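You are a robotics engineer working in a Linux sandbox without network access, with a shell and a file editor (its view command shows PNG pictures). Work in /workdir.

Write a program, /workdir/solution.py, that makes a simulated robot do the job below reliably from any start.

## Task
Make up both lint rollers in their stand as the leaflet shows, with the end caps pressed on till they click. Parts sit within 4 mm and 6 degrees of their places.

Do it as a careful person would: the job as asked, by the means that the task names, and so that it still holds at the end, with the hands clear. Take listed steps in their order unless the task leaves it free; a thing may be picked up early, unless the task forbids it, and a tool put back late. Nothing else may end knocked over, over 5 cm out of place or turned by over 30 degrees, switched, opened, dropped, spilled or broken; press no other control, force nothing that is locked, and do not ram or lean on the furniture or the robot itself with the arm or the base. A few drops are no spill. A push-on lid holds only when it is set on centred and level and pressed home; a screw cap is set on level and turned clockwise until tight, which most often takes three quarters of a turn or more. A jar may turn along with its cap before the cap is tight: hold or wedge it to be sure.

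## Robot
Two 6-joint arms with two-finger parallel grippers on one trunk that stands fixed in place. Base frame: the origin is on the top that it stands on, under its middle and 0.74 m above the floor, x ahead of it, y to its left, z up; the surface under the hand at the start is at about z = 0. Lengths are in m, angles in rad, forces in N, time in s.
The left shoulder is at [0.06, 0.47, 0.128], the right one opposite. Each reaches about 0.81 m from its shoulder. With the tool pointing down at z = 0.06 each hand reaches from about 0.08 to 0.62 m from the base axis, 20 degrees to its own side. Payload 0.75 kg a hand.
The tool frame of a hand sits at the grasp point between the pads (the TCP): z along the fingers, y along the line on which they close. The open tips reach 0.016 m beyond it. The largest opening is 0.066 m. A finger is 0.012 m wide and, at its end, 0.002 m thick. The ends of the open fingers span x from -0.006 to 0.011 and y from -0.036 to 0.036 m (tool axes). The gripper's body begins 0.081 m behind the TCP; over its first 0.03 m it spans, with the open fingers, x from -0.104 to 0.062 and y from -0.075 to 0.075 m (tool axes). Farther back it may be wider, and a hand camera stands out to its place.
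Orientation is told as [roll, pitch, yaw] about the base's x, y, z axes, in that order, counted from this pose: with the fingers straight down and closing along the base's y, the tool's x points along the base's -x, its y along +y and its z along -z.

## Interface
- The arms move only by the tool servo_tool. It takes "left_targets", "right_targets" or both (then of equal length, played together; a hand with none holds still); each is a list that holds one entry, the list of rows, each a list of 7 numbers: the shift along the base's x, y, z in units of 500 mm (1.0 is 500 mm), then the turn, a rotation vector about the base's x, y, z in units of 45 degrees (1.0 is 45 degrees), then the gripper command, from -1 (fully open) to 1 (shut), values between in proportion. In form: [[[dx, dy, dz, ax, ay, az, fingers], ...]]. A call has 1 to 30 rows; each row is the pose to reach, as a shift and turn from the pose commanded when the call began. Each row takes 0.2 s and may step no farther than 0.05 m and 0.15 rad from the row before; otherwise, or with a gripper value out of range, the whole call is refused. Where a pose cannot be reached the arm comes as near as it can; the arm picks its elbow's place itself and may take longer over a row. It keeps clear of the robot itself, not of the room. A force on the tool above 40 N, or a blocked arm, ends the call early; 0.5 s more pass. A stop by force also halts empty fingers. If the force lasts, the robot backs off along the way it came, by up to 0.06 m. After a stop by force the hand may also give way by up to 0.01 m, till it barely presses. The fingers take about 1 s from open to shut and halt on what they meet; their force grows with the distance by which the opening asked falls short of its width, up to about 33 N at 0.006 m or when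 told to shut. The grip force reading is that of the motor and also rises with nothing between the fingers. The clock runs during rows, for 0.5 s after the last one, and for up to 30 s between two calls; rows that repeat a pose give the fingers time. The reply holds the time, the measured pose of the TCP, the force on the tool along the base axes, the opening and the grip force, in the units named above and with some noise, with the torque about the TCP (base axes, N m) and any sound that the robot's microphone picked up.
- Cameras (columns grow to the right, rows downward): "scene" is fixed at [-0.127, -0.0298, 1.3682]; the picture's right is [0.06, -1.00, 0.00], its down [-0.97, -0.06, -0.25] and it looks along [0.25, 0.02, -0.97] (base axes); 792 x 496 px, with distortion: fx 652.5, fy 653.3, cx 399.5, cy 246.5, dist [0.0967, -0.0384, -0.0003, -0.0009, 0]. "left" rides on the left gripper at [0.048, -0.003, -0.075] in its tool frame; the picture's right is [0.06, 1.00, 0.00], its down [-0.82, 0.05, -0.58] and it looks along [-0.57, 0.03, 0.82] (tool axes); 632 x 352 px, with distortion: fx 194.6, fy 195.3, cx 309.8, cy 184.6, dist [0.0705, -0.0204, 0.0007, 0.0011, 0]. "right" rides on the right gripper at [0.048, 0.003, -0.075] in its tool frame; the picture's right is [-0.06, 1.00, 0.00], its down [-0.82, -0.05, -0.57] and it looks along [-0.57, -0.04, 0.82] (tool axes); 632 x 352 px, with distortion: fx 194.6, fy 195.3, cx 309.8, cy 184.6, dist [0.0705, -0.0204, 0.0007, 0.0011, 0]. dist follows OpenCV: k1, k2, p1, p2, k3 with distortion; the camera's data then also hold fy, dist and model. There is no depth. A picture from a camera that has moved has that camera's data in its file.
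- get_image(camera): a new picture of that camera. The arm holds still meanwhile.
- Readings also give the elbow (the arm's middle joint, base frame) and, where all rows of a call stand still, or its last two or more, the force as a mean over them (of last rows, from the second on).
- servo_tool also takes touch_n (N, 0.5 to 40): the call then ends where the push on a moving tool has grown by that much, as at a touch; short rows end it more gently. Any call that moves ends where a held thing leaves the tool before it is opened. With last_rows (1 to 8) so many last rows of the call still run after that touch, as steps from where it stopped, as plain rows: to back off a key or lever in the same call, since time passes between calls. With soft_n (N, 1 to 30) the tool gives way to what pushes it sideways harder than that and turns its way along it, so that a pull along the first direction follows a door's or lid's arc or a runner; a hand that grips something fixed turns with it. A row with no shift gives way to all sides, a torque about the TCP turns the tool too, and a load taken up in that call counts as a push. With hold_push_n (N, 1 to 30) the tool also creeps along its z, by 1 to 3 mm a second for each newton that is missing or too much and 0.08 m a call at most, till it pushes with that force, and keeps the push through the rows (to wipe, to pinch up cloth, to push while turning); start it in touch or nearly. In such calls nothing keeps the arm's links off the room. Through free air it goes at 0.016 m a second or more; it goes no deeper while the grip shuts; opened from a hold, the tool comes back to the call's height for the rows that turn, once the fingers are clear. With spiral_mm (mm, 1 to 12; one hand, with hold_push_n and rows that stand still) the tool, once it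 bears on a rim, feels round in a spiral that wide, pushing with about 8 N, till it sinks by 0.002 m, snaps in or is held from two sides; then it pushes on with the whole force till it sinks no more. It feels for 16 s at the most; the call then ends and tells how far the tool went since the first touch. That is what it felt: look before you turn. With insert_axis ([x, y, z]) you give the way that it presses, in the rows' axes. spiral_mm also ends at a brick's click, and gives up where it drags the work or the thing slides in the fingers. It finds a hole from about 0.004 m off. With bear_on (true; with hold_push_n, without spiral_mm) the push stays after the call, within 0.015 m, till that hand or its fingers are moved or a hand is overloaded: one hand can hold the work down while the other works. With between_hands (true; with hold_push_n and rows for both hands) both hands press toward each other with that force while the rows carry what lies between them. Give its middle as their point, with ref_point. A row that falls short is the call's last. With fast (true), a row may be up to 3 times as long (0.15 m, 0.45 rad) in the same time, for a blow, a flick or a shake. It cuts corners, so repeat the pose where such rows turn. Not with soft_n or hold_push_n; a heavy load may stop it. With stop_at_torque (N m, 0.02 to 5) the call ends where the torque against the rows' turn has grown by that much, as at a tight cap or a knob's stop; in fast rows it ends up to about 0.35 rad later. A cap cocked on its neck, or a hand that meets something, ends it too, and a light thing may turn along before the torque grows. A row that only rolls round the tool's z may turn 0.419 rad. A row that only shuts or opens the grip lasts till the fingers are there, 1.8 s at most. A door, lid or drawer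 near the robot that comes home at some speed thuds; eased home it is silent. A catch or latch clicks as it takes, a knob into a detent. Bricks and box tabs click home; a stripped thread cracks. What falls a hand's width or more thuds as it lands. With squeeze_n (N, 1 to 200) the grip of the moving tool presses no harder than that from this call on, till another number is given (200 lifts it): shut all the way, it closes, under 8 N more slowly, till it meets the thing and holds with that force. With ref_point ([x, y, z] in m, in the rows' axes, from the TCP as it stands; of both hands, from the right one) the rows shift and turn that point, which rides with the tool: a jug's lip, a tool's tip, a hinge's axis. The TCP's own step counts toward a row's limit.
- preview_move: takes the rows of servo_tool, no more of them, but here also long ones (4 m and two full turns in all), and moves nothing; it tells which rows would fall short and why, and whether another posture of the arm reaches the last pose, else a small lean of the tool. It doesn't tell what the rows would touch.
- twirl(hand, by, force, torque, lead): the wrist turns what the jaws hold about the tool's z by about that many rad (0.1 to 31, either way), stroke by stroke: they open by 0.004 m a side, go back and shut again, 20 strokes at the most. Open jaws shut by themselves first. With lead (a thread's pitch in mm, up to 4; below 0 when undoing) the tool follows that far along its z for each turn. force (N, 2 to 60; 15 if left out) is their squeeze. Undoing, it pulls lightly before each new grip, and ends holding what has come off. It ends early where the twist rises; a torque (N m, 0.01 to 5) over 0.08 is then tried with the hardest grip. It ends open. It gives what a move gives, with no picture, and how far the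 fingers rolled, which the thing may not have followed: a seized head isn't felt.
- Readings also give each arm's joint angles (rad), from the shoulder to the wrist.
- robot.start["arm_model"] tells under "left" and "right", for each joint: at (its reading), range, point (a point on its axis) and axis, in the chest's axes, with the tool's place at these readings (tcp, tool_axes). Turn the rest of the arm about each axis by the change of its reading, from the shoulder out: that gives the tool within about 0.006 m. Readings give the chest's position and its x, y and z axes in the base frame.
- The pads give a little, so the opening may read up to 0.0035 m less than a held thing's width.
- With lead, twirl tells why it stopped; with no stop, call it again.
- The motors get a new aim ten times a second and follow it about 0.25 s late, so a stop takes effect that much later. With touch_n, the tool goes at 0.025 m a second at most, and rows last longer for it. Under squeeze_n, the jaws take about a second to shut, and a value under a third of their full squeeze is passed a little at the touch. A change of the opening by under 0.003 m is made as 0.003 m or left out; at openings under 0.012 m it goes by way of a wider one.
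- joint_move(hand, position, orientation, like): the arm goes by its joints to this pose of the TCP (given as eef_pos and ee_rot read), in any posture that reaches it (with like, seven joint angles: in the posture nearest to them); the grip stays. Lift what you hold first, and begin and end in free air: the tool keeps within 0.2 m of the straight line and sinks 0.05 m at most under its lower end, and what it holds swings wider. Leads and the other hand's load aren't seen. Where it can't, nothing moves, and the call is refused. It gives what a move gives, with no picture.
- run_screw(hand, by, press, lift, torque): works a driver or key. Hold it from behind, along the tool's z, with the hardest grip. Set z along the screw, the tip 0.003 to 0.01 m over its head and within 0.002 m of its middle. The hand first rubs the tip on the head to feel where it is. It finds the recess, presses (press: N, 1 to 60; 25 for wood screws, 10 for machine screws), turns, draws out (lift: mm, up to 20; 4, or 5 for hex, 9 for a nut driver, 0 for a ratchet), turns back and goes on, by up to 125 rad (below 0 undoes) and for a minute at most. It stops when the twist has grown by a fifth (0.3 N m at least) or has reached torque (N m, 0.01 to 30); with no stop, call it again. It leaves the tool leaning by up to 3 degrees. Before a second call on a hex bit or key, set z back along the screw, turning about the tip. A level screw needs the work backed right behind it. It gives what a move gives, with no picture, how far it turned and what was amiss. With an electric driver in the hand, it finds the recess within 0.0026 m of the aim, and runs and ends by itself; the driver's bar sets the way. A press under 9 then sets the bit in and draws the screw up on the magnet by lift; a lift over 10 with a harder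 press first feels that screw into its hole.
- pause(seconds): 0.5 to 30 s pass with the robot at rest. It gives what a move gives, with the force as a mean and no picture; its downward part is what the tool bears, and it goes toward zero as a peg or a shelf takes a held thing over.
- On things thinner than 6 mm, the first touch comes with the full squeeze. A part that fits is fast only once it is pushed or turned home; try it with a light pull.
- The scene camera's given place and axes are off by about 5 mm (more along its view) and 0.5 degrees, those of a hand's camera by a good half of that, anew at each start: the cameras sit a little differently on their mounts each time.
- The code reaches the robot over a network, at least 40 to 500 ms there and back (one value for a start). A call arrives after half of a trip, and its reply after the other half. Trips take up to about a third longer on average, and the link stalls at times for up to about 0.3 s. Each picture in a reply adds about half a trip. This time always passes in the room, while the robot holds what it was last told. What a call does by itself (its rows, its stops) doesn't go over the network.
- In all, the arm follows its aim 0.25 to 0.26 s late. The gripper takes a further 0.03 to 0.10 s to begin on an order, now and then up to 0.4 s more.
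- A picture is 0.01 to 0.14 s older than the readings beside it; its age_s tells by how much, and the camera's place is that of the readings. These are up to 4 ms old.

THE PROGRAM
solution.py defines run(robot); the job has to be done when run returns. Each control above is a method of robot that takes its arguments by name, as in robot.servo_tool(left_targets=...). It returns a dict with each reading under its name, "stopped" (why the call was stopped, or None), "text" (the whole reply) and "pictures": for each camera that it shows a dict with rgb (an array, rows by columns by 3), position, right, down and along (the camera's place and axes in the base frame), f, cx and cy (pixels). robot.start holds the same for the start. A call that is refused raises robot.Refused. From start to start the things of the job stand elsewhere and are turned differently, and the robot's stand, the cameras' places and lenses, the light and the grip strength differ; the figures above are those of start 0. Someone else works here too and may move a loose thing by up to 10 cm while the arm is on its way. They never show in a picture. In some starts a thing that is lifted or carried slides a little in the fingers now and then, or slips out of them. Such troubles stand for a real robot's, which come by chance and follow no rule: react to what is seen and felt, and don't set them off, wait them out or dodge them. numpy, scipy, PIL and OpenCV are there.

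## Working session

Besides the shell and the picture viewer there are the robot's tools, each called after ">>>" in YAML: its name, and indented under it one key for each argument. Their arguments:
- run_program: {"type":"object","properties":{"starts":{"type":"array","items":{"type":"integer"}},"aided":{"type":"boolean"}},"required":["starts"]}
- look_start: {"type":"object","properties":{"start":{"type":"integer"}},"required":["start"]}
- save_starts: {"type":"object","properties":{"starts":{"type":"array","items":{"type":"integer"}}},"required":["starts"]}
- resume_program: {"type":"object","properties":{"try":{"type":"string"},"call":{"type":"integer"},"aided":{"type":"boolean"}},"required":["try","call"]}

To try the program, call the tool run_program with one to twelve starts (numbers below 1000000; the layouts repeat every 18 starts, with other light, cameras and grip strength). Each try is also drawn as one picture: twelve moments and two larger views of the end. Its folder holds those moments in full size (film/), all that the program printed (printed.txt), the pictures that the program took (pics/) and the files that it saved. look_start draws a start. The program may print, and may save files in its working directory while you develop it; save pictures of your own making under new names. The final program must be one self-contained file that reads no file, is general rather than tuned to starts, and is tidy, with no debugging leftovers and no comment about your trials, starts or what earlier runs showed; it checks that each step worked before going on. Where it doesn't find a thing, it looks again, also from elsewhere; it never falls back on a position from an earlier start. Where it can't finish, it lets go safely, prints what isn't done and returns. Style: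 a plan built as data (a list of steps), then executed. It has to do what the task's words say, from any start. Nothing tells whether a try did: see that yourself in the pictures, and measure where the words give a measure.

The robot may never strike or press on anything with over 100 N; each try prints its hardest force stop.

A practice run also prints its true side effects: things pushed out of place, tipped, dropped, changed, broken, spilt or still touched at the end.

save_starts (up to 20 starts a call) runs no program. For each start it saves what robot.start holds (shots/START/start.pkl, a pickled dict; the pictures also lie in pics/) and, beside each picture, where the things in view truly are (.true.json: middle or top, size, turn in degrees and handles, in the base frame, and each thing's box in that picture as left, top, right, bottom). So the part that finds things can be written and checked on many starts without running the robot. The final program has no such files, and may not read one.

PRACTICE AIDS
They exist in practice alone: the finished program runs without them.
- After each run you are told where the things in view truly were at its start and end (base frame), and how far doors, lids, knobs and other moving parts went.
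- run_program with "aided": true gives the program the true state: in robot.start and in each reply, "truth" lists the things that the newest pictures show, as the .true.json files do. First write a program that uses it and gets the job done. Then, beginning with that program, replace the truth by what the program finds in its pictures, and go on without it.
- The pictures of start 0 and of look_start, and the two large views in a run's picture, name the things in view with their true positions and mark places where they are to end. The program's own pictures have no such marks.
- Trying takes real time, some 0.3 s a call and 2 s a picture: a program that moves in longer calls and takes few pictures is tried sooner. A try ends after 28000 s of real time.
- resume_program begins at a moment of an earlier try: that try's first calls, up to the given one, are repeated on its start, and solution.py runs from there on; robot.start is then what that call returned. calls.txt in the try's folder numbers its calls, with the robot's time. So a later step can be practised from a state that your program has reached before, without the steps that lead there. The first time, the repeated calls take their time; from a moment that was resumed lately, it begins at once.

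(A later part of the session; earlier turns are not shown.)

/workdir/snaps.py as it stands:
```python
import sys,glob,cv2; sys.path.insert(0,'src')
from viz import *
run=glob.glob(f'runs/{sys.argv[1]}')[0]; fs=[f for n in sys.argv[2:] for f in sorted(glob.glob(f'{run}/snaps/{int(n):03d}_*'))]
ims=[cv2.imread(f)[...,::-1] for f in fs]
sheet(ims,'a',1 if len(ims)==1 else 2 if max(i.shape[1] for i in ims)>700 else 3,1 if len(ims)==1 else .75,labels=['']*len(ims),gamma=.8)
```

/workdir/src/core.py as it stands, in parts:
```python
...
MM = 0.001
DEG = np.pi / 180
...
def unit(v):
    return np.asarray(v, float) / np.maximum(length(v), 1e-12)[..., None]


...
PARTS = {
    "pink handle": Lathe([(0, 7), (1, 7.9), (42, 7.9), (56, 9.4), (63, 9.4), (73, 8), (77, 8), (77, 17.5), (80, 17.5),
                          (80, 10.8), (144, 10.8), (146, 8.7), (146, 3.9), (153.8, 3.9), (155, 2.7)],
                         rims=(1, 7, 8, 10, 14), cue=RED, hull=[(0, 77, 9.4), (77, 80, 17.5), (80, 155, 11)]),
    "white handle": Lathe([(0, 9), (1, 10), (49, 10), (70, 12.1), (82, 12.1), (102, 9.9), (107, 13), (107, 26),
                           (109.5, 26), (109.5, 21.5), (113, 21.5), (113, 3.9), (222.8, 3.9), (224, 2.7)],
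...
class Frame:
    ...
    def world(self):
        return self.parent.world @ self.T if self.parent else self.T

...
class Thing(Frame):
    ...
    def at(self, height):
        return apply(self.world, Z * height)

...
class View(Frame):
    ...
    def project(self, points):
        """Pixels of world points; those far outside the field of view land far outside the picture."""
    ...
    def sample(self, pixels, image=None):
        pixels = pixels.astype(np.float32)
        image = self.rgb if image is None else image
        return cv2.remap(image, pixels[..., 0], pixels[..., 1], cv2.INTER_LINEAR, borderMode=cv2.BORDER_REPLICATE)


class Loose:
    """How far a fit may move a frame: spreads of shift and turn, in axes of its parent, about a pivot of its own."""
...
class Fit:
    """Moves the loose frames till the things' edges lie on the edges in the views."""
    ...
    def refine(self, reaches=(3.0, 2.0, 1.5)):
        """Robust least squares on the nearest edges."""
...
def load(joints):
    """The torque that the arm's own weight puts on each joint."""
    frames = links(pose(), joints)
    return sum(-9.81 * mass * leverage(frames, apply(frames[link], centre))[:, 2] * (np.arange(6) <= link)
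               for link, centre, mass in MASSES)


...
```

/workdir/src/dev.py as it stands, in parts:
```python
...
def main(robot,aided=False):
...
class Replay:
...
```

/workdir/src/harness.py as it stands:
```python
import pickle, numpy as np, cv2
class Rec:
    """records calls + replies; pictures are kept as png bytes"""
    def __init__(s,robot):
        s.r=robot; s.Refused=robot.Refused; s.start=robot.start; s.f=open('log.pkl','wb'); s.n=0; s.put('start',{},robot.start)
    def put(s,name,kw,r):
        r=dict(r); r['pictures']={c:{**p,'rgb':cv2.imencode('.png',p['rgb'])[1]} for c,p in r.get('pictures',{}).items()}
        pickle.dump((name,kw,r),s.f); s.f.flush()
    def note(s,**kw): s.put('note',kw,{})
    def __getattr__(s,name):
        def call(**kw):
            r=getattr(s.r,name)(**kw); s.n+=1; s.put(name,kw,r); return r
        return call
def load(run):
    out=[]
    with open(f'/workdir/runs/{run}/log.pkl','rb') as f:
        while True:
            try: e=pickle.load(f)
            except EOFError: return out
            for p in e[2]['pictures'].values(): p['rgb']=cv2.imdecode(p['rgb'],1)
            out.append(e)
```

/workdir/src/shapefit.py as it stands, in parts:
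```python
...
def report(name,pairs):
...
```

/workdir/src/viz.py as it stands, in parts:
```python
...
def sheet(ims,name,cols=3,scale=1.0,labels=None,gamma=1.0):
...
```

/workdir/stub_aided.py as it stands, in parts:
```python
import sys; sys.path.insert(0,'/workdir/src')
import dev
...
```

>>> run_program:
  starts: [0,4,9,7]
  aided: true

```text
start 0: the program ran to its end; ended at 420 s after 372 calls; force stops 0; side effects: lr roll is still touched; picture: runs/012_start0/film.png
truly, at the start (base frame, m): pink roller handle middle [0.262, -0.231, 0.03], turned -90.0 degrees; short sticky roll middle [0.17, -0.04, 0.04], turned 31.0 degrees; white roller handle middle [0.267, 0.169, 0.037], turned -90.0 degrees; blue spool middle [0.397, 0.306, 0.059], turned -71.0 degrees; long sticky roll middle [0.158, 0.263, 0.058], turned -158.0 degrees; clear roller cover middle [0.279, -0.32, 0.073], turned -107.0 degrees; pink end cap middle [0.166, 0.027, 0.016], turned -60.0 degrees; white end cap middle [0.215, 0.106, 0.016], turned -172.0 degrees; roller stand middle [0.265, -0.032, 0.031], turned -90.0 degrees; red felt board middle [0.265, -0.032, 0.019], turned -90.0 degrees; lint roller leaflet middle [0.522, -0.034, 0.133], turned -89.0 degrees
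truly, at the end (base frame, m): pink roller handle middle [0.265, -0.077, 0.094], turned -35.0 degrees; short sticky roll middle [0.265, -0.077, 0.128], turned 30.0 degrees; white roller handle middle [0.265, 0.009, 0.128], turned -180.0 degrees; blue spool middle [0.266, 0.009, 0.179], turned -176.0 degrees; long sticky roll middle [0.266, 0.009, 0.179], turned 124.0 degrees; clear roller cover middle [0.279, -0.32, 0.073], turned -107.0 degrees; pink end cap middle [0.265, -0.077, 0.17], turned -60.0 degrees; white end cap middle [0.215, 0.106, 0.016], turned -172.0 degrees; roller stand middle [0.265, -0.032, 0.031], turned -90.0 degrees; red felt board middle [0.265, -0.032, 0.019], turned -90.0 degrees; lint roller leaflet middle [0.522, -0.034, 0.133], turned -89.0 degrees
TROUBLE the long roll does not slide home

start 4: the program ran to its end; ended at 342 s after 291 calls; force stops 0; side effects: lr roll is still touched; picture: runs/012_start4/film.png
truly, at the start (base frame, m): pink roller handle middle [0.362, -0.131, 0.03], turned -90.0 degrees; short sticky roll middle [0.28, 0.106, 0.04], turned -70.0 degrees; white roller handle middle [0.367, 0.269, 0.037], turned -90.0 degrees; blue spool middle [0.352, 0.393, 0.059], turned -144.0 degrees; long sticky roll middle [0.45, 0.373, 0.058], turned 137.0 degrees; clear roller cover middle [0.131, -0.176, 0.025], turned -86.0 degrees; pink end cap middle [0.427, -0.253, 0.016], turned -171.0 degrees; white end cap middle [0.201, 0.305, 0.008], turned -40.0 degrees; roller stand middle [0.365, 0.068, 0.031], turned -90.0 degrees; red felt board middle [0.365, 0.068, 0.019], turned -90.0 degrees; lint roller leaflet middle [0.627, 0.111, 0.133], turned -91.0 degrees; pink t-shirt middle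 [0.434, -0.456, 0.041], its own corners (two of the hem, then the upper outer ends) [[0.515, -0.46, 0.006], [0.429, -0.479, 0.006], [0.413, -0.374, 0.015], [0.492, -0.515, 0.01]], the middle of its top edge [0.339, -0.403, 0.006], 16% lying open; small washing tub middle [0.44, -0.452, 0.045], turned 90.0 degrees
truly, at the end (base frame, m): pink roller handle middle [0.366, 0.023, 0.094], turned -84.0 degrees; short sticky roll middle [0.365, 0.023, 0.128], turned -71.0 degrees; white roller handle middle [0.366, 0.11, 0.128], turned -145.0 degrees; blue spool middle [0.366, 0.11, 0.179], turned 122.0 degrees; long sticky roll middle [0.367, 0.11, 0.178], turned 62.0 degrees; clear roller cover middle [0.131, -0.176, 0.025], turned -86.0 degrees; pink end cap middle [0.366, 0.023, 0.17], turned -96.0 degrees; white end cap middle [0.201, 0.305, 0.008], turned -40.0 degrees; roller stand middle [0.365, 0.068, 0.031], turned -90.0 degrees; red felt board middle [0.365, 0.068, 0.019], turned -90.0 degrees; lint roller leaflet middle [0.627, 0.111, 0.133], turned -91.0 degrees
TROUBLE the long roll does not slide home

start 9: the program ran to its end; ended at 476 s after 331 calls; force stops 0; side effects: none; picture: runs/012_start9/film.png
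truly, at the start (base frame, m): pink roller handle middle [0.362, -0.181, 0.03], turned -90.0 degrees; short sticky roll middle [0.2, -0.147, 0.032], turned -164.0 degrees; white roller handle middle [0.367, 0.219, 0.037], turned -90.0 degrees; blue spool middle [0.246, 0.11, 0.059], turned 7.0 degrees; long sticky roll middle [0.144, 0.195, 0.019], turned 91.0 degrees; clear roller cover middle [0.43, -0.307, 0.073], turned 14.0 degrees; pink end cap middle [0.208, 0.012, 0.008], turned -99.0 degrees; white end cap middle [0.219, 0.296, 0.014], turned 9.0 degrees; roller stand middle [0.365, 0.018, 0.031], turned -90.0 degrees; red felt board middle [0.365, 0.018, 0.019], turned -90.0 degrees; lint roller leaflet middle [0.631, 0.034, 0.133], turned -90.0 degrees
truly, at the end (base frame, m): pink roller handle middle [0.365, -0.027, 0.094], turned -25.0 degrees; short sticky roll middle [0.365, -0.027, 0.128], turned -134.0 degrees; white roller handle middle [0.365, 0.06, 0.128], turned 154.0 degrees; blue spool middle [0.365, 0.059, 0.179], turned 45.0 degrees; long sticky roll middle [0.365, 0.059, 0.178], turned -43.0 degrees; clear roller cover middle [0.43, -0.307, 0.073], turned 14.0 degrees; pink end cap middle [0.365, -0.027, 0.17], turned -67.0 degrees; white end cap middle [0.219, 0.296, 0.014], turned 10.0 degrees; pink t-shirt middle [0.434, -0.506, 0.041], its own corners (two of the hem, then the upper outer ends) [[0.515, -0.51, 0.006], [0.429, -0.529, 0.006], [0.413, -0.424, 0.015], [0.492, -0.565, 0.01]], the middle of its top edge [0.339, -0.453, 0.006], 16% lying open; small washing tub middle [0.44, -0.502, 0.045], turned 90.0 degrees; roller stand middle [0.365, 0.018, 0.031], turned -90.0 degrees; red felt board middle [0.365, 0.018, 0.019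], turned -90.0 degrees
TROUBLE the white cap is not where it was

start 7: the program ran to its end; ended at 479 s after 307 calls; force stops 0; side effects: lr roll is still touched; picture: runs/012_start7/film.png
truly, at the start (base frame, m): pink roller handle middle [0.362, -0.131, 0.03], turned -90.0 degrees; short sticky roll middle [0.562, -0.267, 0.016], turned 91.0 degrees; white roller handle middle [0.367, 0.269, 0.037], turned -90.0 degrees; blue spool middle [0.504, 0.41, 0.059], turned 33.0 degrees; long sticky roll middle [0.378, 0.369, 0.058], turned -34.0 degrees; clear roller cover middle [0.314, -0.211, 0.073], turned -52.0 degrees; pink end cap middle [0.203, 0.129, 0.008], turned 114.0 degrees; white end cap middle [0.213, 0.308, 0.013], turned -6.0 degrees; roller stand middle [0.365, 0.068, 0.031], turned -90.0 degrees; red felt board middle [0.365, 0.068, 0.019], turned -90.0 degrees; lint roller leaflet middle [0.622, 0.09, 0.133], turned -89.0 degrees
truly, at the end (base frame, m): pink roller handle middle [0.365, 0.022, 0.094], turned 21.0 degrees; short sticky roll middle [0.366, 0.022, 0.128], turned 16.0 degrees; white roller handle middle [0.366, 0.11, 0.128], turned -167.0 degrees; blue spool middle [0.366, 0.11, 0.179], turned 17.0 degrees; long sticky roll middle [0.366, 0.11, 0.178], turned -131.0 degrees; clear roller cover middle [0.314, -0.211, 0.073], turned -52.0 degrees; pink end cap middle [0.365, 0.022, 0.17], turned 128.0 degrees; white end cap middle [0.213, 0.308, 0.013], turned -7.0 degrees; roller stand middle [0.365, 0.068, 0.031], turned -90.0 degrees; red felt board middle [0.365, 0.068, 0.019], turned -90.0 degrees; lint roller leaflet middle [0.622, 0.09, 0.133], turned -89.0 degrees
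TROUBLE the long roll does not slide home
```

```bash
cd /workdir; for s in 0 4 9 7; do echo == $s; grep -E "CAUGHT|plan|heard|TROUBLE|cpu" runs/012_start$s/out.txt | cut -c1-150; done; grep -v " look " runs/012_start0/out.txt | grep -vE "vs truth (stand|white h)" | awk '$1>285' | cut -c1-220 | head -90
```

```text
== 0
41 plan pink handle right 2.7 slope 25.0 h 61.96 [ 0.8  0.3  1.9  0.2  1.4  0.8] [ 1.3 -0.   2.4  1.1 -0.5 -0.8]
82 plan short roll right 1.4 slope 55.0 h 38.46 [ 1.5  0.2  2.1 -0.8  0.5  1.4] [ 1.2 -0.1  1.8 -0.3  0.9  0.6]
118 CAUGHT
143 plan pink cap right 0.97 slope 70.0 h 20.34 [ 1.5  0.5  1.6 -0.3  0.8  0.9] [ 1.2  0.   1.6 -0.1  1.2  0.4]
172     servo right 190.5 F [-1.6, -6.1, -6.2] open 0.0315 32.8  ['heard: snap']
178 plan white handle left 1.12 slope 15.0 h 76.78 [-0.9  0.1  2.1 -0.5  0.9 -0.5] [-0.9  0.2  2.2  1.  -0.7 -0.7]
217 plan spool left 1.49 slope 45.0 h 54.12 [-0.9  0.2  2.1  0.9  1.1 -2.2] [-1.3  0.1  1.4  0.4  1.  -0.6]
262 plan long roll left 1.78 slope 45.0 h 54.12 [-1.7  0.1  2.3  0.6  1.3 -2.5] [-1.3  0.   1.5  0.4  1.  -0.6]
293 CAUGHT
307 CAUGHT
322 CAUGHT
369 TROUBLE the long roll does not slide home
372 cpu 30.04
== 4
31 plan pink handle right 0.98 slope 15.0 h 60.81 [ 0.6  0.4  1.8  0.7  1.   0.1] [ 1.1  0.4  1.9  0.7 -0.5 -0.5]
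76 plan short roll right 0.99 slope 45.0 h 38.12 [ 1.4  0.7  1.3 -0.9  0.8  1.4] [ 1.1  0.4  1.3 -0.6  0.9  0.9]
111 plan pink cap right 1.03 slope 55.0 h 19.01 [ 0.8  0.3  2.1 -0.9  0.7  1.7] [ 1.   0.4  1.3  0.   0.9 -0.1]
148     servo right 164.3 F [-3.4, -5.1, -5.0] open 0.032 32.8  ['heard: snap']
154 plan white handle left 0.88 slope 15.0 h 76.78 [-0.5  0.3  1.9 -0.2  1.2 -0.5] [-0.9  0.1  2.3 -0.2 -0.6  0.1]
197 plan spool left 1.54 slope 45.0 h 54.12 [-0.7  0.1  2.3  0.9  1.1 -2.3] [-1.  -0.   1.5  0.4  1.  -0.6]
240 plan long roll left 1.37 slope 45.0 h 54.12 [-0.6  0.3  2.   1.   1.  -2. ] [-1.  -0.   1.6  0.4  0.9 -0.6]
288 TROUBLE the long roll does not slide home
291 cpu 20.89
== 9
36 plan pink handle right 1.25 slope 25.0 h 61.96 [ 0.7  0.5  1.5  0.3  1.4  0.6] [ 0.8  0.2  2.  -1.2 -0.5  1. ]
82 plan short roll left 0.82 slope 55.0 h 38.46 [-1.3  0.7  1.3 -0.3  0.6  0.4] [-1.   0.4  1.2 -0.   1.   0. ]
120 plan pink cap right 1.2 slope 70.0 h 20.34 [ 1.4  0.5  1.5 -0.4  0.9  1.4] [ 1.   0.4  1.2 -0.1  1.3  0.2]
153     servo right 217.7 F [7.4, 11.7, 4.2] open 0.0319 25.3  ['heard: snap']
159 plan white handle left 1.3 slope 25.0 h 77.27 [-0.5  0.3  1.8 -0.4  1.3 -0.3] [-0.6  0.5  1.5 -1.2  1.4  2. ]
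209 plan spool left 1.38 slope 45.0 h 54.12 [-0.7  0.2  2.1 -1.   0.9  2. ] [-0.8  0.1  1.4 -0.4  1.   0.6]
252 plan long roll left 1.06 slope 45.0 h 54.12 [-1.8  0.2  2.3  0.9  1.1  0.7] [-1.1  0.1  1.4  0.5  1.  -0.7]
285 CAUGHT
321 plan white cap left 1.55 slope 55.0 h 19.01 [-1.4 -0.   2.5  0.7  1.  -2.4] [-1.   0.1  1.4  0.1  1.  -0.2]
328 TROUBLE the white cap is not where it was
331 cpu 22.12
== 7
35 plan pink handle right 1.34 slope 25.0 h 61.96 [ 0.7  0.6  1.3  0.3  1.5  0.7] [ 0.7  0.7  1.3  1.2  1.3 -1.8]
70 plan short roll right 3.56 slope 35.0 h 37.72 [ 0.5  0.5  1.8 -0.6  0.4 -2.1] [ 0.8  0.3  1.5  0.9  0.8 -1.2]
113 plan pink cap right 0.81 slope 55.0 h 19.01 [ 1.5  0.8  1.1 -0.6  0.9  1.3] [ 1.1  0.4  1.3 -0.2  0.9  0.4]
159     servo right 238.9 F [-0.4, 0.9, -3.6] open 0.0318 33.0  ['heard: snap']
165 plan white handle left 0.96 slope 15.0 h 76.78 [-0.7  0.3  1.8  0.   1.4 -0.7] [-0.9  0.   2.4 -0.2 -0.6  0.1]
203 plan spool left 1.55 slope 55.0 h 54.46 [ 0.1  0.2  2.  -0.8  0.7  1.4] [-0.8  0.   1.4 -0.2  1.1  0.3]
253 plan long roll left 1.48 slope 45.0 h 54.12 [-0.7  0.2  2.1  0.8  1.2 -2.3] [-1.  -0.1  1.6  0.4  0.9 -0.6]
304 TROUBLE the long roll does not slide home
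307 cpu 22.52
290 measure long roll foot [   0.     0.8  216.8] tilt [-0.6  1. ] change [-0.  -1.1  0.1  7.8 -1.  -7.9] [[0.81, 108.0], [0.43, 135.0], [0.49, 100.0], [0.0, 0.0]] handle [-0.1  0.  -0.9] [-0.5 -0.1]
290       vs truth long roll [-0.4  0.4  1.9] true tilt 1 [0.229, 0.331]
290       vs truth spool [-0.   0.8  1.4] true tilt 0 [0.128, 0.23]
291     servo left 344.7 F [-0.2, 1.7, -2.4] open 0.0353 9.7  
293 measure long roll foot [ -0.4   1.6 214.5] tilt [-0.3  3.6] change [  0.4  -0.7  -2.9  14.8  45.6 -16.4] [[0.75, 110.0], [0.43, 138.0], [0.52, 99.0], [0.0, 0.0]] handle [ 0.2  0.1 -1. ] [-1.4 -0.5]
293       vs truth long roll [-0.1  0.7  2.4] true tilt 3 [0.226, 0.328]
293       vs truth spool [-0.2  0.5  1.3] true tilt 1 [0.128, 0.231]
293 CAUGHT
294     servo left 347.4 F [0.2, -3.5, 2.1] open 0.0353 9.9  
299 measure long roll foot [  2.   -7.4 217.5] tilt [-0.1 -1. ] change [-0.1 -1.5 -0.1  7.7 -1.1 -8.5] [[0.83, 112.0], [0.43, 139.0], [0.48, 101.0], [0.0, 0.0]] handle [-0.1 -0.1 -0.9] [ 0.   0.3]
299       vs truth long roll [-0.7 -0.3  2.7] true tilt 1 [0.23, 0.331]
299       vs truth spool [-0.1  0.8  1.6] true tilt 0 [0.128, 0.23]
304 measure long roll foot [ -0.7   0.5 219.5] tilt [-0.1  0.2] change [-0.3  0.3  0.1 -3.   6.3  3.4] [[0.81, 105.0], [0.43, 139.0], [0.51, 101.0], [0.0, 0.0]] handle [ 0.  -0.  -1.1] [-0.   0.1]
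304       vs truth long roll [-0.8 -0.4  2.4] true tilt 0 [0.232, 0.332]
304       vs truth spool [-0.1  0.4  1.4] true tilt 0 [0.128, 0.23]
305     servo left 357.0 F [3.4, -8.2, 7.1] open 0.0351 9.7  
307 measure long roll foot [ -0.4   1.5 214.8] tilt [ 0.6  1.2] change [ 1.6  1.6 -2.2 -9.2 47.1 11.3] [[0.78, 109.0], [0.45, 141.0], [0.51, 102.0], [0.0, 0.0]] handle [ 0.2  0.1 -1.1] [-0.3 -0.3]
307       vs truth long roll [ 0.1  0.1  1.7] true tilt 2 [0.227, 0.328]
307       vs truth spool [ 0.3  0.4  1.4] true tilt 1 [0.128, 0.23]
307 CAUGHT
308     servo left 359.6 F [-1.0, 5.5, -5.0] open 0.0351 9.7  
313 measure long roll foot [ -0.    0.1 216.7] tilt [ 0.6 -0.3] change [-0.1  0.2 -0.1 -4.8  1.1  5.9] [[0.78, 110.0], [0.46, 140.0], [0.51, 102.0], [0.0, 0.0]] handle [ 0.1  0.  -1.1] [-0.2 -0. ]
313       vs truth long roll [ 0.   0.8  2.6] true tilt 1 [0.229, 0.33]
313       vs truth spool [-0.3  0.3  1.5] true tilt 0 [0.128, 0.23]
319 measure long roll foot [   0.3    0.9  218.2] tilt [-0.2  0.1] change [ 0.   0.  -0.  -0.5 -1.   0.6] [[0.78, 110.0], [0.47, 140.0], [0.49, 102.0], [0.0, 0.0]] handle [ 0.2  0.  -0.8] [-0.1  0.1]
319       vs truth long roll [-0.3 -0.   2.4] true tilt 2 [0.231, 0.332]
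319       vs truth spool [-0.1 -0.2  1.9] true tilt 0 [0.128, 0.23]
320     servo left 369.7 F [3.7, -7.3, 2.0] open 0.0351 10.1  
322 measure long roll foot [   3.7    2.9  212.9] tilt [ 10.   13.1] change [  2.6  -1.2  -9.1   6.4 237.2 -12.2] [[0.44, 114.0], [0.5, 143.0], [0.5, 103.0], [0.0, 0.0]] handle [ 1.1 -0.4 -0.5] [-3.   1.8]
322       vs truth long roll [ 0.4 -1.1  2. ] true tilt 17 [0.221, 0.33]
322       vs truth spool [-0.6  0.4  2.1] true tilt 4 [0.127, 0.231]
322 CAUGHT
323     servo left 372.6 F [-0.5, -1.9, 0.8] open 0.0351 9.5  
328 measure long roll foot [ -8.5  -7.6 217.5] tilt [ 0.8 -0.2] change [ 1.4  0.8 -3.2 -3.6 40.1  8.5] [[0.78, 113.0], [0.44, 145.0], [0.5, 101.0], [0.0, 0.0]] handle [ 0.6 -0.3 -0.7] [-1.4  0.8]
328       vs truth long roll [-0.3 -0.5  2.4] true tilt 1 [0.229, 0.33]
328       vs truth spool [-0.2 -0.5  2. ] true tilt 1 [0.128, 0.231]
335 measure long roll foot [ -3.1  -4.8 218.2] tilt [-1.1 -1.1] change [-0.2 -0.1  0.4  0.  -4.5 -0.1] [[0.79, 116.0], [0.46, 146.0], [0.53, 100.0], [0.0, 0.0]] handle [ 0.3 -0.  -0.6] [-0.3  0.1]
335       vs truth long roll [-0.2 -0.3  2.5] true tilt 2 [0.23, 0.332]
335       vs truth spool [-0.3 -0.2  2.3] true tilt 0 [0.128, 0.23]
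345 measure long roll foot [ -1.   -0.4 217.4] tilt [-0.  -0.1] change [ 0.2  0.1 -0.1 -1.3 -0.7  3.1] [[0.81, 111.0], [0.46, 146.0], [0.53, 100.0], [0.0, 0.0]] handle [ 0.3  0.  -0.7] [-0.2  0. ]
345       vs truth long roll [-0.5 -0.4  2.7] true tilt 1 [0.23, 0.331]
345       vs truth spool [-0.4 -0.2  2.3] true tilt 0 [0.128, 0.23]
346     servo left 391.4 F [-0.5, -1.2, -1.9] open 0.0351 9.6  
348 measure long roll foot [ -1.    0.2 207.2] tilt [-0.3  0.6] change [ 0.   0.  -0.1  0.2  0.8 -0.4] [[0.77, 115.0], [0.48, 146.0], [0.53, 102.0], [0.0, 0.0]] handle [ 0.4  0.1 -0.9] [-0.7 -0.3]
348       vs truth long roll [-0.1 -0.2  2.4] true tilt 1 [0.219, 0.32]
348       vs truth spool [-0.5  0.   2.2] true tilt 0 [0.128, 0.23]
349     servo left 395.7 F [1.5, 3.0, -2.6] open 0.0351 9.5  
349 slide [ -1.6   1.  177. ] 0.18
350     servo left 399.5 F [-0.6, 4.1, -3.3] open 0.0351 10.1  
350 slide [ -2.    1.6 145.6] 0.15
351     servo left 403.3 F [-1.2, -3.5, -2.4] open 0.0351 9.5  
351 slide [ -0.2   0.9 116.1] 0.12
352     servo left 405.5 F [0.9, -6.8, 2.1] open 0.0351 9.9  
352 slide [   2.3    0.6  116.5] 0.11
354 measure long roll foot [   1.3    0.7  117.6] tilt [-0.3 -0.1] change [-0.4  0.8 -0.4 -5.6  7.  13.3] [[0.75, 111.0], [0.47, 146.0], [0.44, 108.0], [0.53, 89.0]] handle [ 0.3  0.  -1.4] [-0.4 -0.4]
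354       vs truth long roll [-0.7 -0.5  2.1] true tilt 1 [0.129, 0.23]
354       vs truth spool [-1.7  0.4  1.5] true tilt 1 [0.128, 0.23]
355     servo left 408.4 F [1.1, -9.0, 1.5] open 0.0351 10.2  
355 slide [   1.4    0.5  116. ] 0.11
357 measure long roll foot [   1.     0.4  116. ] tilt [ 0.1 -0.2] change [ 0.3  0.6 -0.5 -4.7 10.8 11.3] [[0.73, 111.0], [0.5, 145.0], [0.43, 107.0], [0.52, 94.0]] handle [ 0.3 -0.1 -1.6] [-0.3 -0.2]
357       vs truth long roll [-0.8 -0.2  2.4] true tilt 1 [0.128, 0.228]
357       vs truth spool [-0.3  0.9  1.4] true tilt 0 [0.128, 0.23]
358     servo left 410.9 F [1.0, 0.9, -2.6] open 0.0351 10.4  
358 slide [ -0.3   2.3 115.8] 0.11
360 measure long roll foot [   1.4    0.5  115.9] tilt [ 1.  -0.4] change [-0.4 -0.3 -0.1  0.9  3.3 -2.1] [[0.74, 110.0], [0.47, 143.0], [0.44, 107.0], [0.52, 95.0]] handle [ 0.2 -0.6 -1.6] [ 0.3  1. ]
360       vs truth long roll [-0.2 -0.5  2.3] true tilt 1 [0.128, 0.228]
360       vs truth spool [-0.7  1.8  1.4] true tilt 1 [0.128, 0.23]
361     servo left 413.9 F [1.1, 1.6, -0.8] open 0.0351 10.1  
361 slide [   0.6    0.3  116.1] 0.11
363 measure long roll foot [   1.1    0.6  115.9] tilt [ 1.  -0.5] change [ 0.2  0.  -0.2  0.2 -0.4 -0.5] [[0.74, 110.0], [0.48, 144.0], [0.45, 107.0], [0.5, 95.0]] handle [ 0.3 -0.6 -1.5] [-0.   1.1]
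363       vs truth long roll [-0.2 -0.7  2.4] true tilt 1 [0.128, 0.228]
363       vs truth spool [-0.6  1.3  1.5] true tilt 1 [0.128, 0.23]
364     servo left 416.6 F [-2.7, 4.1, -1.0] open 0.035 9.8  
364 slide [   1.2    0.1  115.7] 0.11
366 measure long roll foot [   1.     0.4  115.8] tilt [ 1.1 -0.4] change [-0.2  0.1  0.1 -0.8  0.3  1.9] [[0.74, 110.0], [0.48, 144.0], [0.44, 107.0], [0.52, 97.0]] handle [ 0.3 -0.5 -1.5] [-0.1  1. ]
366       vs truth long roll [-0.6  0.   2.3] true tilt 1 [0.128, 0.228]
366       vs truth spool [-0.9  1.   1.5] true tilt 1 [0.128, 0.23]
367     servo left 419.4 F [-0.5, -1.8, 2.4] open 0.0351 9.9  
367 slide [  2.7  -0.4 116.4] 0.11
369 measure long roll foot [   1.1    0.5  116.6] tilt [ 0.   0.2] change [-0.   0.1 -0.2 -0.4  3.5  0.8] [[0.72, 110.0], [0.48, 143.0], [0.45, 107.0], [0.52, 92.0]] handle [ 0.3 -0.4 -1.5] [-0.3  0.4]
369       vs truth long roll [-0.6  0.   2. ] true tilt 1 [0.128, 0.229]
369       vs truth spool [-1.7  1.1  1.5] true tilt 1 [0.128, 0.231]
369 TROUBLE the long roll does not slide home
372 cpu 30.04
```

```bash
cd /workdir && ls runs/012_start0/snaps | awk -F_ '$1>200' | tr '\n' ' '; python3 snaps.py 012_start0 217 238 262 290 293 357; grep " look " runs/012_start0/out.txt | awk '$1>195 && $1<300' | cut -c1-100; cp pics/a.png pics/b.png; python3 snaps.py 012_start9 326 327 328; tail -12 runs/012_start9/out.txt
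```

```text
202_measure_white_handle.jpg 206_measure_white_handle.jpg 209_measure_white_handle.jpg 213_measure_white_handle.jpg 217_measure_white_handle.jpg 229_sight_spool.jpg 231_sight_spool.jpg 242_measure_spool.jpg 249_measure_spool.jpg 252_measure_spool.jpg 258_measure_spool.jpg 262_measure_spool.jpg 270_sight_long_roll.jpg 272_sight_long_roll.jpg 284_measure_long_roll.jpg 290_measure_long_roll.jpg 293_measure_long_roll.jpg 299_measure_long_roll.jpg 304_measure_long_roll.jpg 307_measure_long_roll.jpg 313_measure_long_roll.jpg 319_measure_long_roll.jpg 322_measure_long_roll.jpg 328_measure_long_roll.jpg 335_measure_long_roll.jpg 345_measure_long_roll.jpg 348_measure_long_roll.jpg 354_measure_long_roll.jpg 357_measure_long_roll.jpg 360_measure_long_roll.jpg 363_measure_long_roll.jpg 366_measure_long_roll.jpg 369_measure_long_roll.jpg 201 look right [-0.1  0.5  0.4  1.2 -0.8  1. ]
202 look left [ 0.   0.1  0.5 -1.5 -0.5  0.5]
205 look right [-0.1  0.3  0.3  0.  -0.7  1.2]
206 look left [ 0.  0.  0.  0.  0.  0.]
208 look right [-0.3  0.5  0.2 -0.  -0.   1.1]
209 look left [ 0.2 -0.   0.6 -2.3 -0.3  0.3]
212 look right [-0.1  0.1  0.1  0.2 -0.1  0.4]
213 look left [-0.1  0.2 -0.1 -1.1  0.9 -0. ]
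216 look right [-0.   0.1  0.1 -0.4 -0.   0.4]
217 look left [ 0.  0.  0.  0.  0.  0.]
229 look left [ 0.  0.  0.  0.  0.  0.]
231 look left [ 0.  0.  0.  0.  0.  0.]
241 look right [-0.1  0.1  0.4  0.8  0.2  1.5]
242 look left [ 0.1  0.1 -0.1  0.6 -0.4  0.4]
248 look right [ 0.   0.1  0.2  0.3 -0.1  0.7]
249 look left [ 0.   0.  -0.1  0.6 -0.   0. ]
251 look right [-0.   0.1  0.1  0.4 -0.2  0.4]
252 look left [ 0.1  0.  -0.   0.5 -0.2  0.1]
257 look right [-0.1  0.1  0.1  0.4  0.4  0.8]
258 look left [-0.1  0.1 -0.1  0.7  0.2 -0.9]
261 look right [-0.1  0.   0.1  0.2  0.2  0.7]
262 look left [-0.3  0.  -0.   0.7  0.5 -0.9]
270 look left [ 1.1  0.3 -0.1  2.1  1.  -0.7]
272 look left [ 0.6 -0.1 -0.   0.  -0.  -0.7]
283 look right [-0.2 -0.1 -0.  -0.3  0.2  0.8]
284 look left [ 0.1  0.1 -0.   0.4 -0.2  0.4]
289 look right [-0.1 -0.   0.1 -0.1  0.1  0.9]
290 look left [ 0.1  0.1 -0.1  0.6 -0.   0.3]
292 look right [-0.1  0.1  0.2  0.3  0.3  0.9]
293 look left [-0.   0.1 -0.2  1.2  0.2  0.2]
298 look right [-0.1  0.1  0.1  0.2  0.1  1.1]
299 look left [-0.1  0.1 -0.2  1.1  0.4 -0.2]
321 measure long roll foot [  0.4  -0.5 114.9] tilt [ 0.1 -0.1] change [ 1.3 -1.2 -0.4  8.6  3.3  0. ] [[0.71, 118.0], [0.58, 155.0], [0.56, 107.0], [0.61, 116.0]] handle [-0.1  0.4 -1.7] [-0.1 -0. ]
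321       vs truth long roll [-0.2 -0.2  1.1] true tilt 0 [0.128, 0.228]
321       vs truth white handle [-0.2  0.  -1.7] true tilt 0 [0.016, 0.24]
321       vs truth spool [ 0.4  0.3  0.8] true tilt 0 [0.128, 0.23]
321       vs truth stand [ 0.  -0.6 -0. ] true tilt 0 [0.008, 0.054]
321 plan white cap left 1.55 slope 55.0 h 19.01 [-1.4 -0.   2.5  0.7  1.  -2.4] [-1.   0.1  1.4  0.1  1.  -0.2]
324     servo left 469.5 F [-1.1, 3.1, -2.5] open 0.0607 0.0  
328 look left [ 0.4 -0.2  0.3 -0.1 -0.7 -0.8]
328 sight white cap [-4.5 -1.3 -0. ] [-0.  0.  1.] 0.37 120
328       vs truth white cap [-4.5 -1.3 -0. ] true tilt 20 [-0.001, 0.03]
328 TROUBLE the white cap is not where it was
331 cpu 22.12
```

View /workdir/pics/b.png

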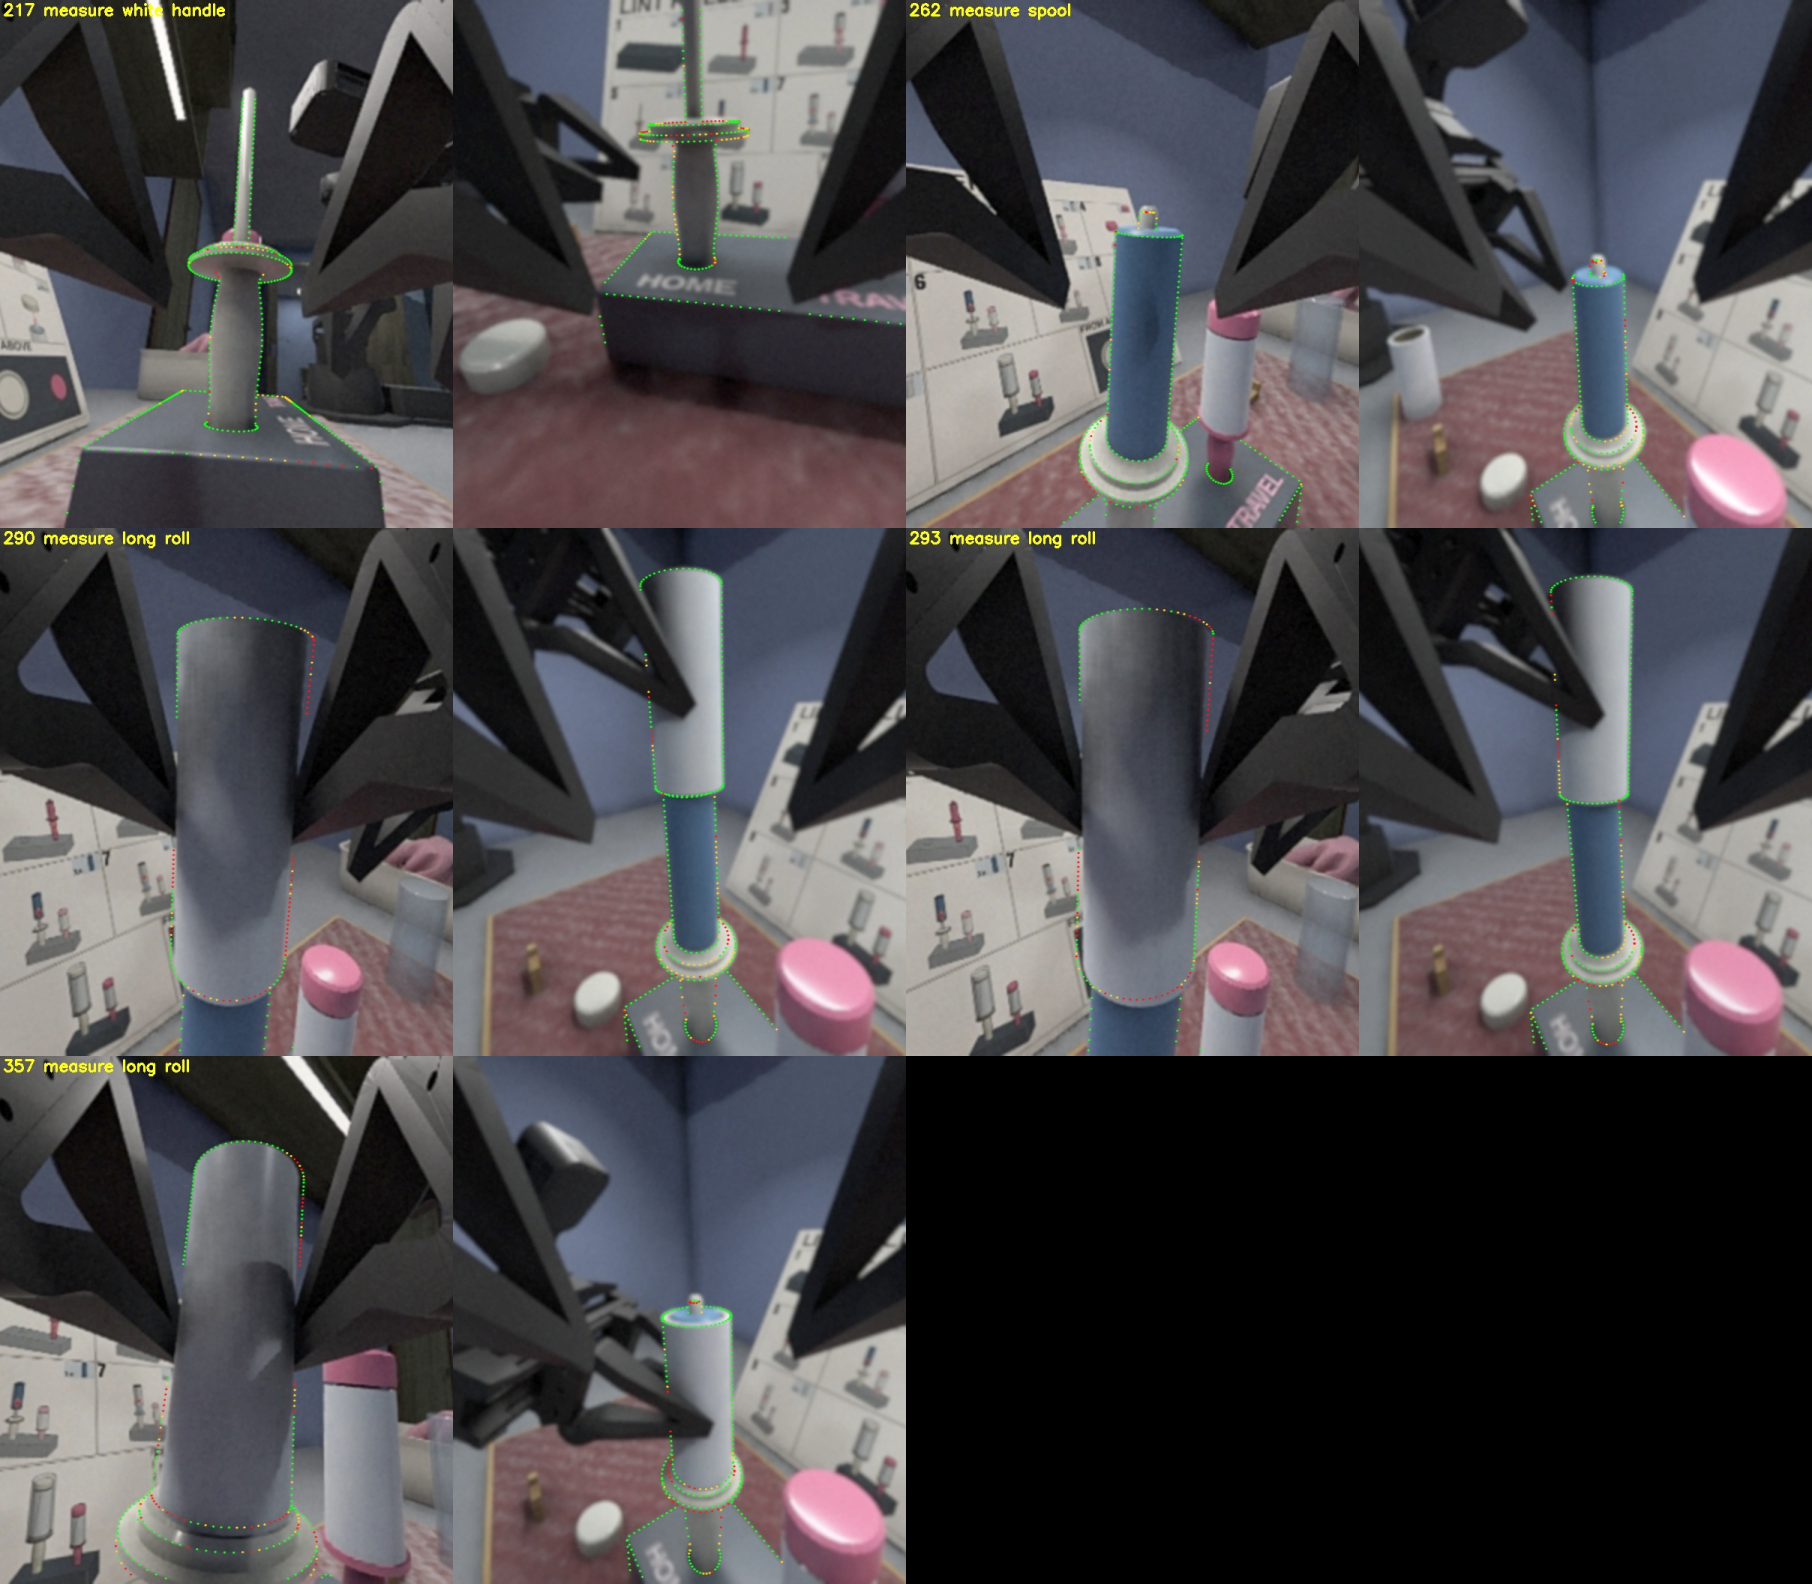

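View /workdir/pics/a.png

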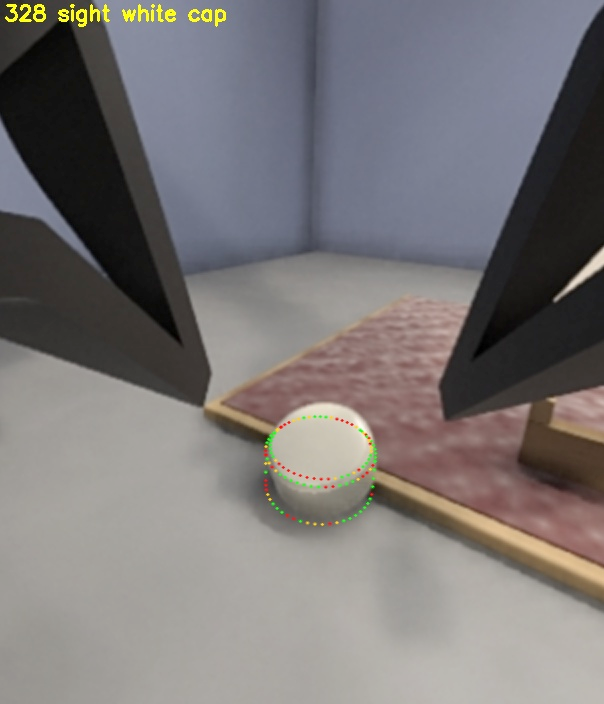

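```bash
cd /workdir && cat > t24.py <<'E'
# collect registered views after let_go, with seated things
import sys; sys.path.insert(0,'/workdir/src')
import dev, core, os, viz, shapefit, pickle
from core import *
os.makedirs('/tmp/rp',exist_ok=True); os.chdir('/tmp/rp')
out=[]
oi=dev.instrument
def inst(r):
    r=oi(r)
    def snap(tag,views,things,others):
        fr=lambda t: Thing(t.name,t.world.copy(),shape=t.shape)
        if tag.startswith('measure') and isinstance(things[0].parent,Thing):
            out.append((r.n,views,[fr(t) for t in things],[fr(t) for t in others if t not in things]))
    core.snap=snap
    return r
dev.instrument=inst; dev.checkpoints=lambda:0
try: dev.main(dev.Replay(sys.argv[1]),True)
except SystemExit: pass
pickle.dump(out,open(f'/tmp/seated_{sys.argv[1]}.pkl','wb')); print([(o[0],o[2][0].name) for o in out])
E
(python3 t24.py 012_start0; python3 t24.py 012_start4) & (python3 t24.py 012_start9; python3 t24.py 012_start7); wait
cat > t25.py <<'E'
import sys; sys.path.insert(0,'/workdir/src')
import dev, core, os, viz, shapefit, pickle,glob
from core import *
np.set_printoptions(precision=2)
Zs={'pink handle':.016,'short roll':.096,'pink cap':.162,'white handle':.016,'spool':.128,'long roll':.128}
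P={n:[] for n in Zs}; ims=[]
for f in glob.glob('/tmp/seated_*'):
    for n,views,things,others in pickle.load(open(f,'rb')):
        for t in things[:-1]: t.T[2,3]=Zs[t.name]; t.shape=PARTS[t.name]
        board=[t for t in others if t.name=='board']
        was=[v.T for v in views]
        Fit(views,things+board,[Loose(t,[.5*MM,.5*MM,0],.5*DEG,Z*t.shape.height/2) for t in things[:-1]]+[Loose(v,.8*MM,.15*DEG) for v in views]+[Loose(things[-1],[.5*MM,.5*MM,0],0)],others).refine()
        for v in views:
            for t in things[:-1]: P[t.name].append((v,t,things+others))
        t=things[0]
        if t.name in('white handle','spool','long roll'):
          for v in views:
            c=things[1 if t.name!='white handle' else 0].at(.11); d=unit(c-v.eye); up=unit(Z-d*d[2]); rt=np.cross(d,up); g=np.linspace(-.03,.03,300)
            W=c+g[None,:,None]*rt-g[:,None,None]*up; ims.append(np.clip(v.sample(v.project(W)),0,255).astype(np.uint8))
for n in P: shapefit.report(n,P[n])
viz.sheet(ims,'a',6,gamma=.8)
E
python3 t25.py
```

```text
TROUBLE the white cap is not where it was
[(82, 'pink handle'), (120, 'short roll'), (159, 'pink cap'), (209, 'white handle'), (252, 'spool'), (321, 'long roll')]
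TROUBLE the long roll does not slide home
[(82, 'pink handle'), (143, 'short roll'), (178, 'pink cap'), (217, 'white handle'), (262, 'spool')]
TROUBLE the long roll does not slide home
[(70, 'pink handle'), (113, 'short roll'), (165, 'pink cap'), (203, 'white handle'), (253, 'spool')]
TROUBLE the long roll does not slide home
[(76, 'pink handle'), (111, 'short roll'), (154, 'pink cap'), (197, 'white handle'), (240, 'spool')]
pink handle
  rim z=77.0 r=17.5 dz,dr [ 0.31  0.08] [ 0.08  0.09] 492
  rim z=80.0 r=17.5 dz,dr [ 0.47 -0.03] [ 0.07  0.09] 554
  rim z=144.0 r=10.8 dz,dr [ 0.11 -0.24] [ 0.11  0.14] 218
  rim z=155.0 r=2.7 dz,dr [ 0.3  -0.09] [ 0.17  0.3 ] 108
  flank 39:8.00
  flank 45:8.00 53:8.87
  flank 60:9.21
  flank 68:8.35
  flank 75:8.49
  flank 78:17.57
  flank 86:10.83 96:10.78 106:10.87 118:10.83 128:10.86 139:10.81
  flank 145:10.55
  flank 150:3.93
short roll
  rim z=0.0 r=16.1 dz,dr [-0.15 -0.07] [ 0.24  0.16] 204
  rim z=64.0 r=16.1 dz,dr [ 0.55  0.07] [ 0.08  0.09] 448
  rim z=64.0 r=12.6 dz,dr [ 0.11  0.01] [ 0.14  0.17] 91
  flank 5:16.21 16:16.12 26:16.18 38:16.16 48:16.18 58:16.12
pink cap
  rim z=0.0 r=16.4 dz,dr [-1.09 -0.38] [ 0.23  0.2 ] 139
  rim z=14.4 r=16.4 dz,dr [-0.04 -0.05] [ 0.12  0.09] 227
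  rim z=16.0 r=14.8 dz,dr [ 0.26  0.03] [ 0.1  0.1] 287
  flank 3:16.62 11:16.52
  flank 15:15.62
white handle
  rim z=107.0 r=26.0 dz,dr [-0.65 -0.4 ] [ 0.08  0.07] 575
  rim z=109.5 r=26.0 dz,dr [-0.54 -0.07] [ 0.1   0.07] 682
  rim z=113.0 r=21.5 dz,dr [ 0.13 -0.09] [ 0.09  0.13] 583
  rim z=224.0 r=2.7 dz,dr [ 0.58  0.72] [ 0.16  0.37] 86
  flank 39:10.54 44:10.01
  flank 54:10.49 65:11.55
  flank 76:12.06
  flank 87:11.50 97:10.00
  flank 104:10.90
  flank 108:26.12
  flank 111:21.83
  flank 119:3.82 129:4.10 140:4.08 152:3.97 162:4.01 173:3.97 184:3.94 195:4.05 206:4.06 218:4.05
spool
  rim z=1.3 r=14.9 dz,dr [ 0.71 -0.11] [ 0.4   0.24] 112
  rim z=100.7 r=14.9 dz,dr [ 0.15  0.04] [ 0.09  0.16] 221
  rim z=102.0 r=4.5 dz,dr [ 1.18  0.19] [ 0.24  0.34] 36
  flank 7:14.84 18:14.75 29:14.89 40:14.92 51:14.87 62:14.96 73:14.97 84:14.95 95:15.00
long roll
  rim z=100.0 r=19.5 dz,dr [ 0.81  0.16] [ 0.16  0.33] 85
  flank 5:19.53 16:19.35 28:19.24 39:19.49 50:19.46 61:19.59 72:19.62 84:19.57 95:19.57
```

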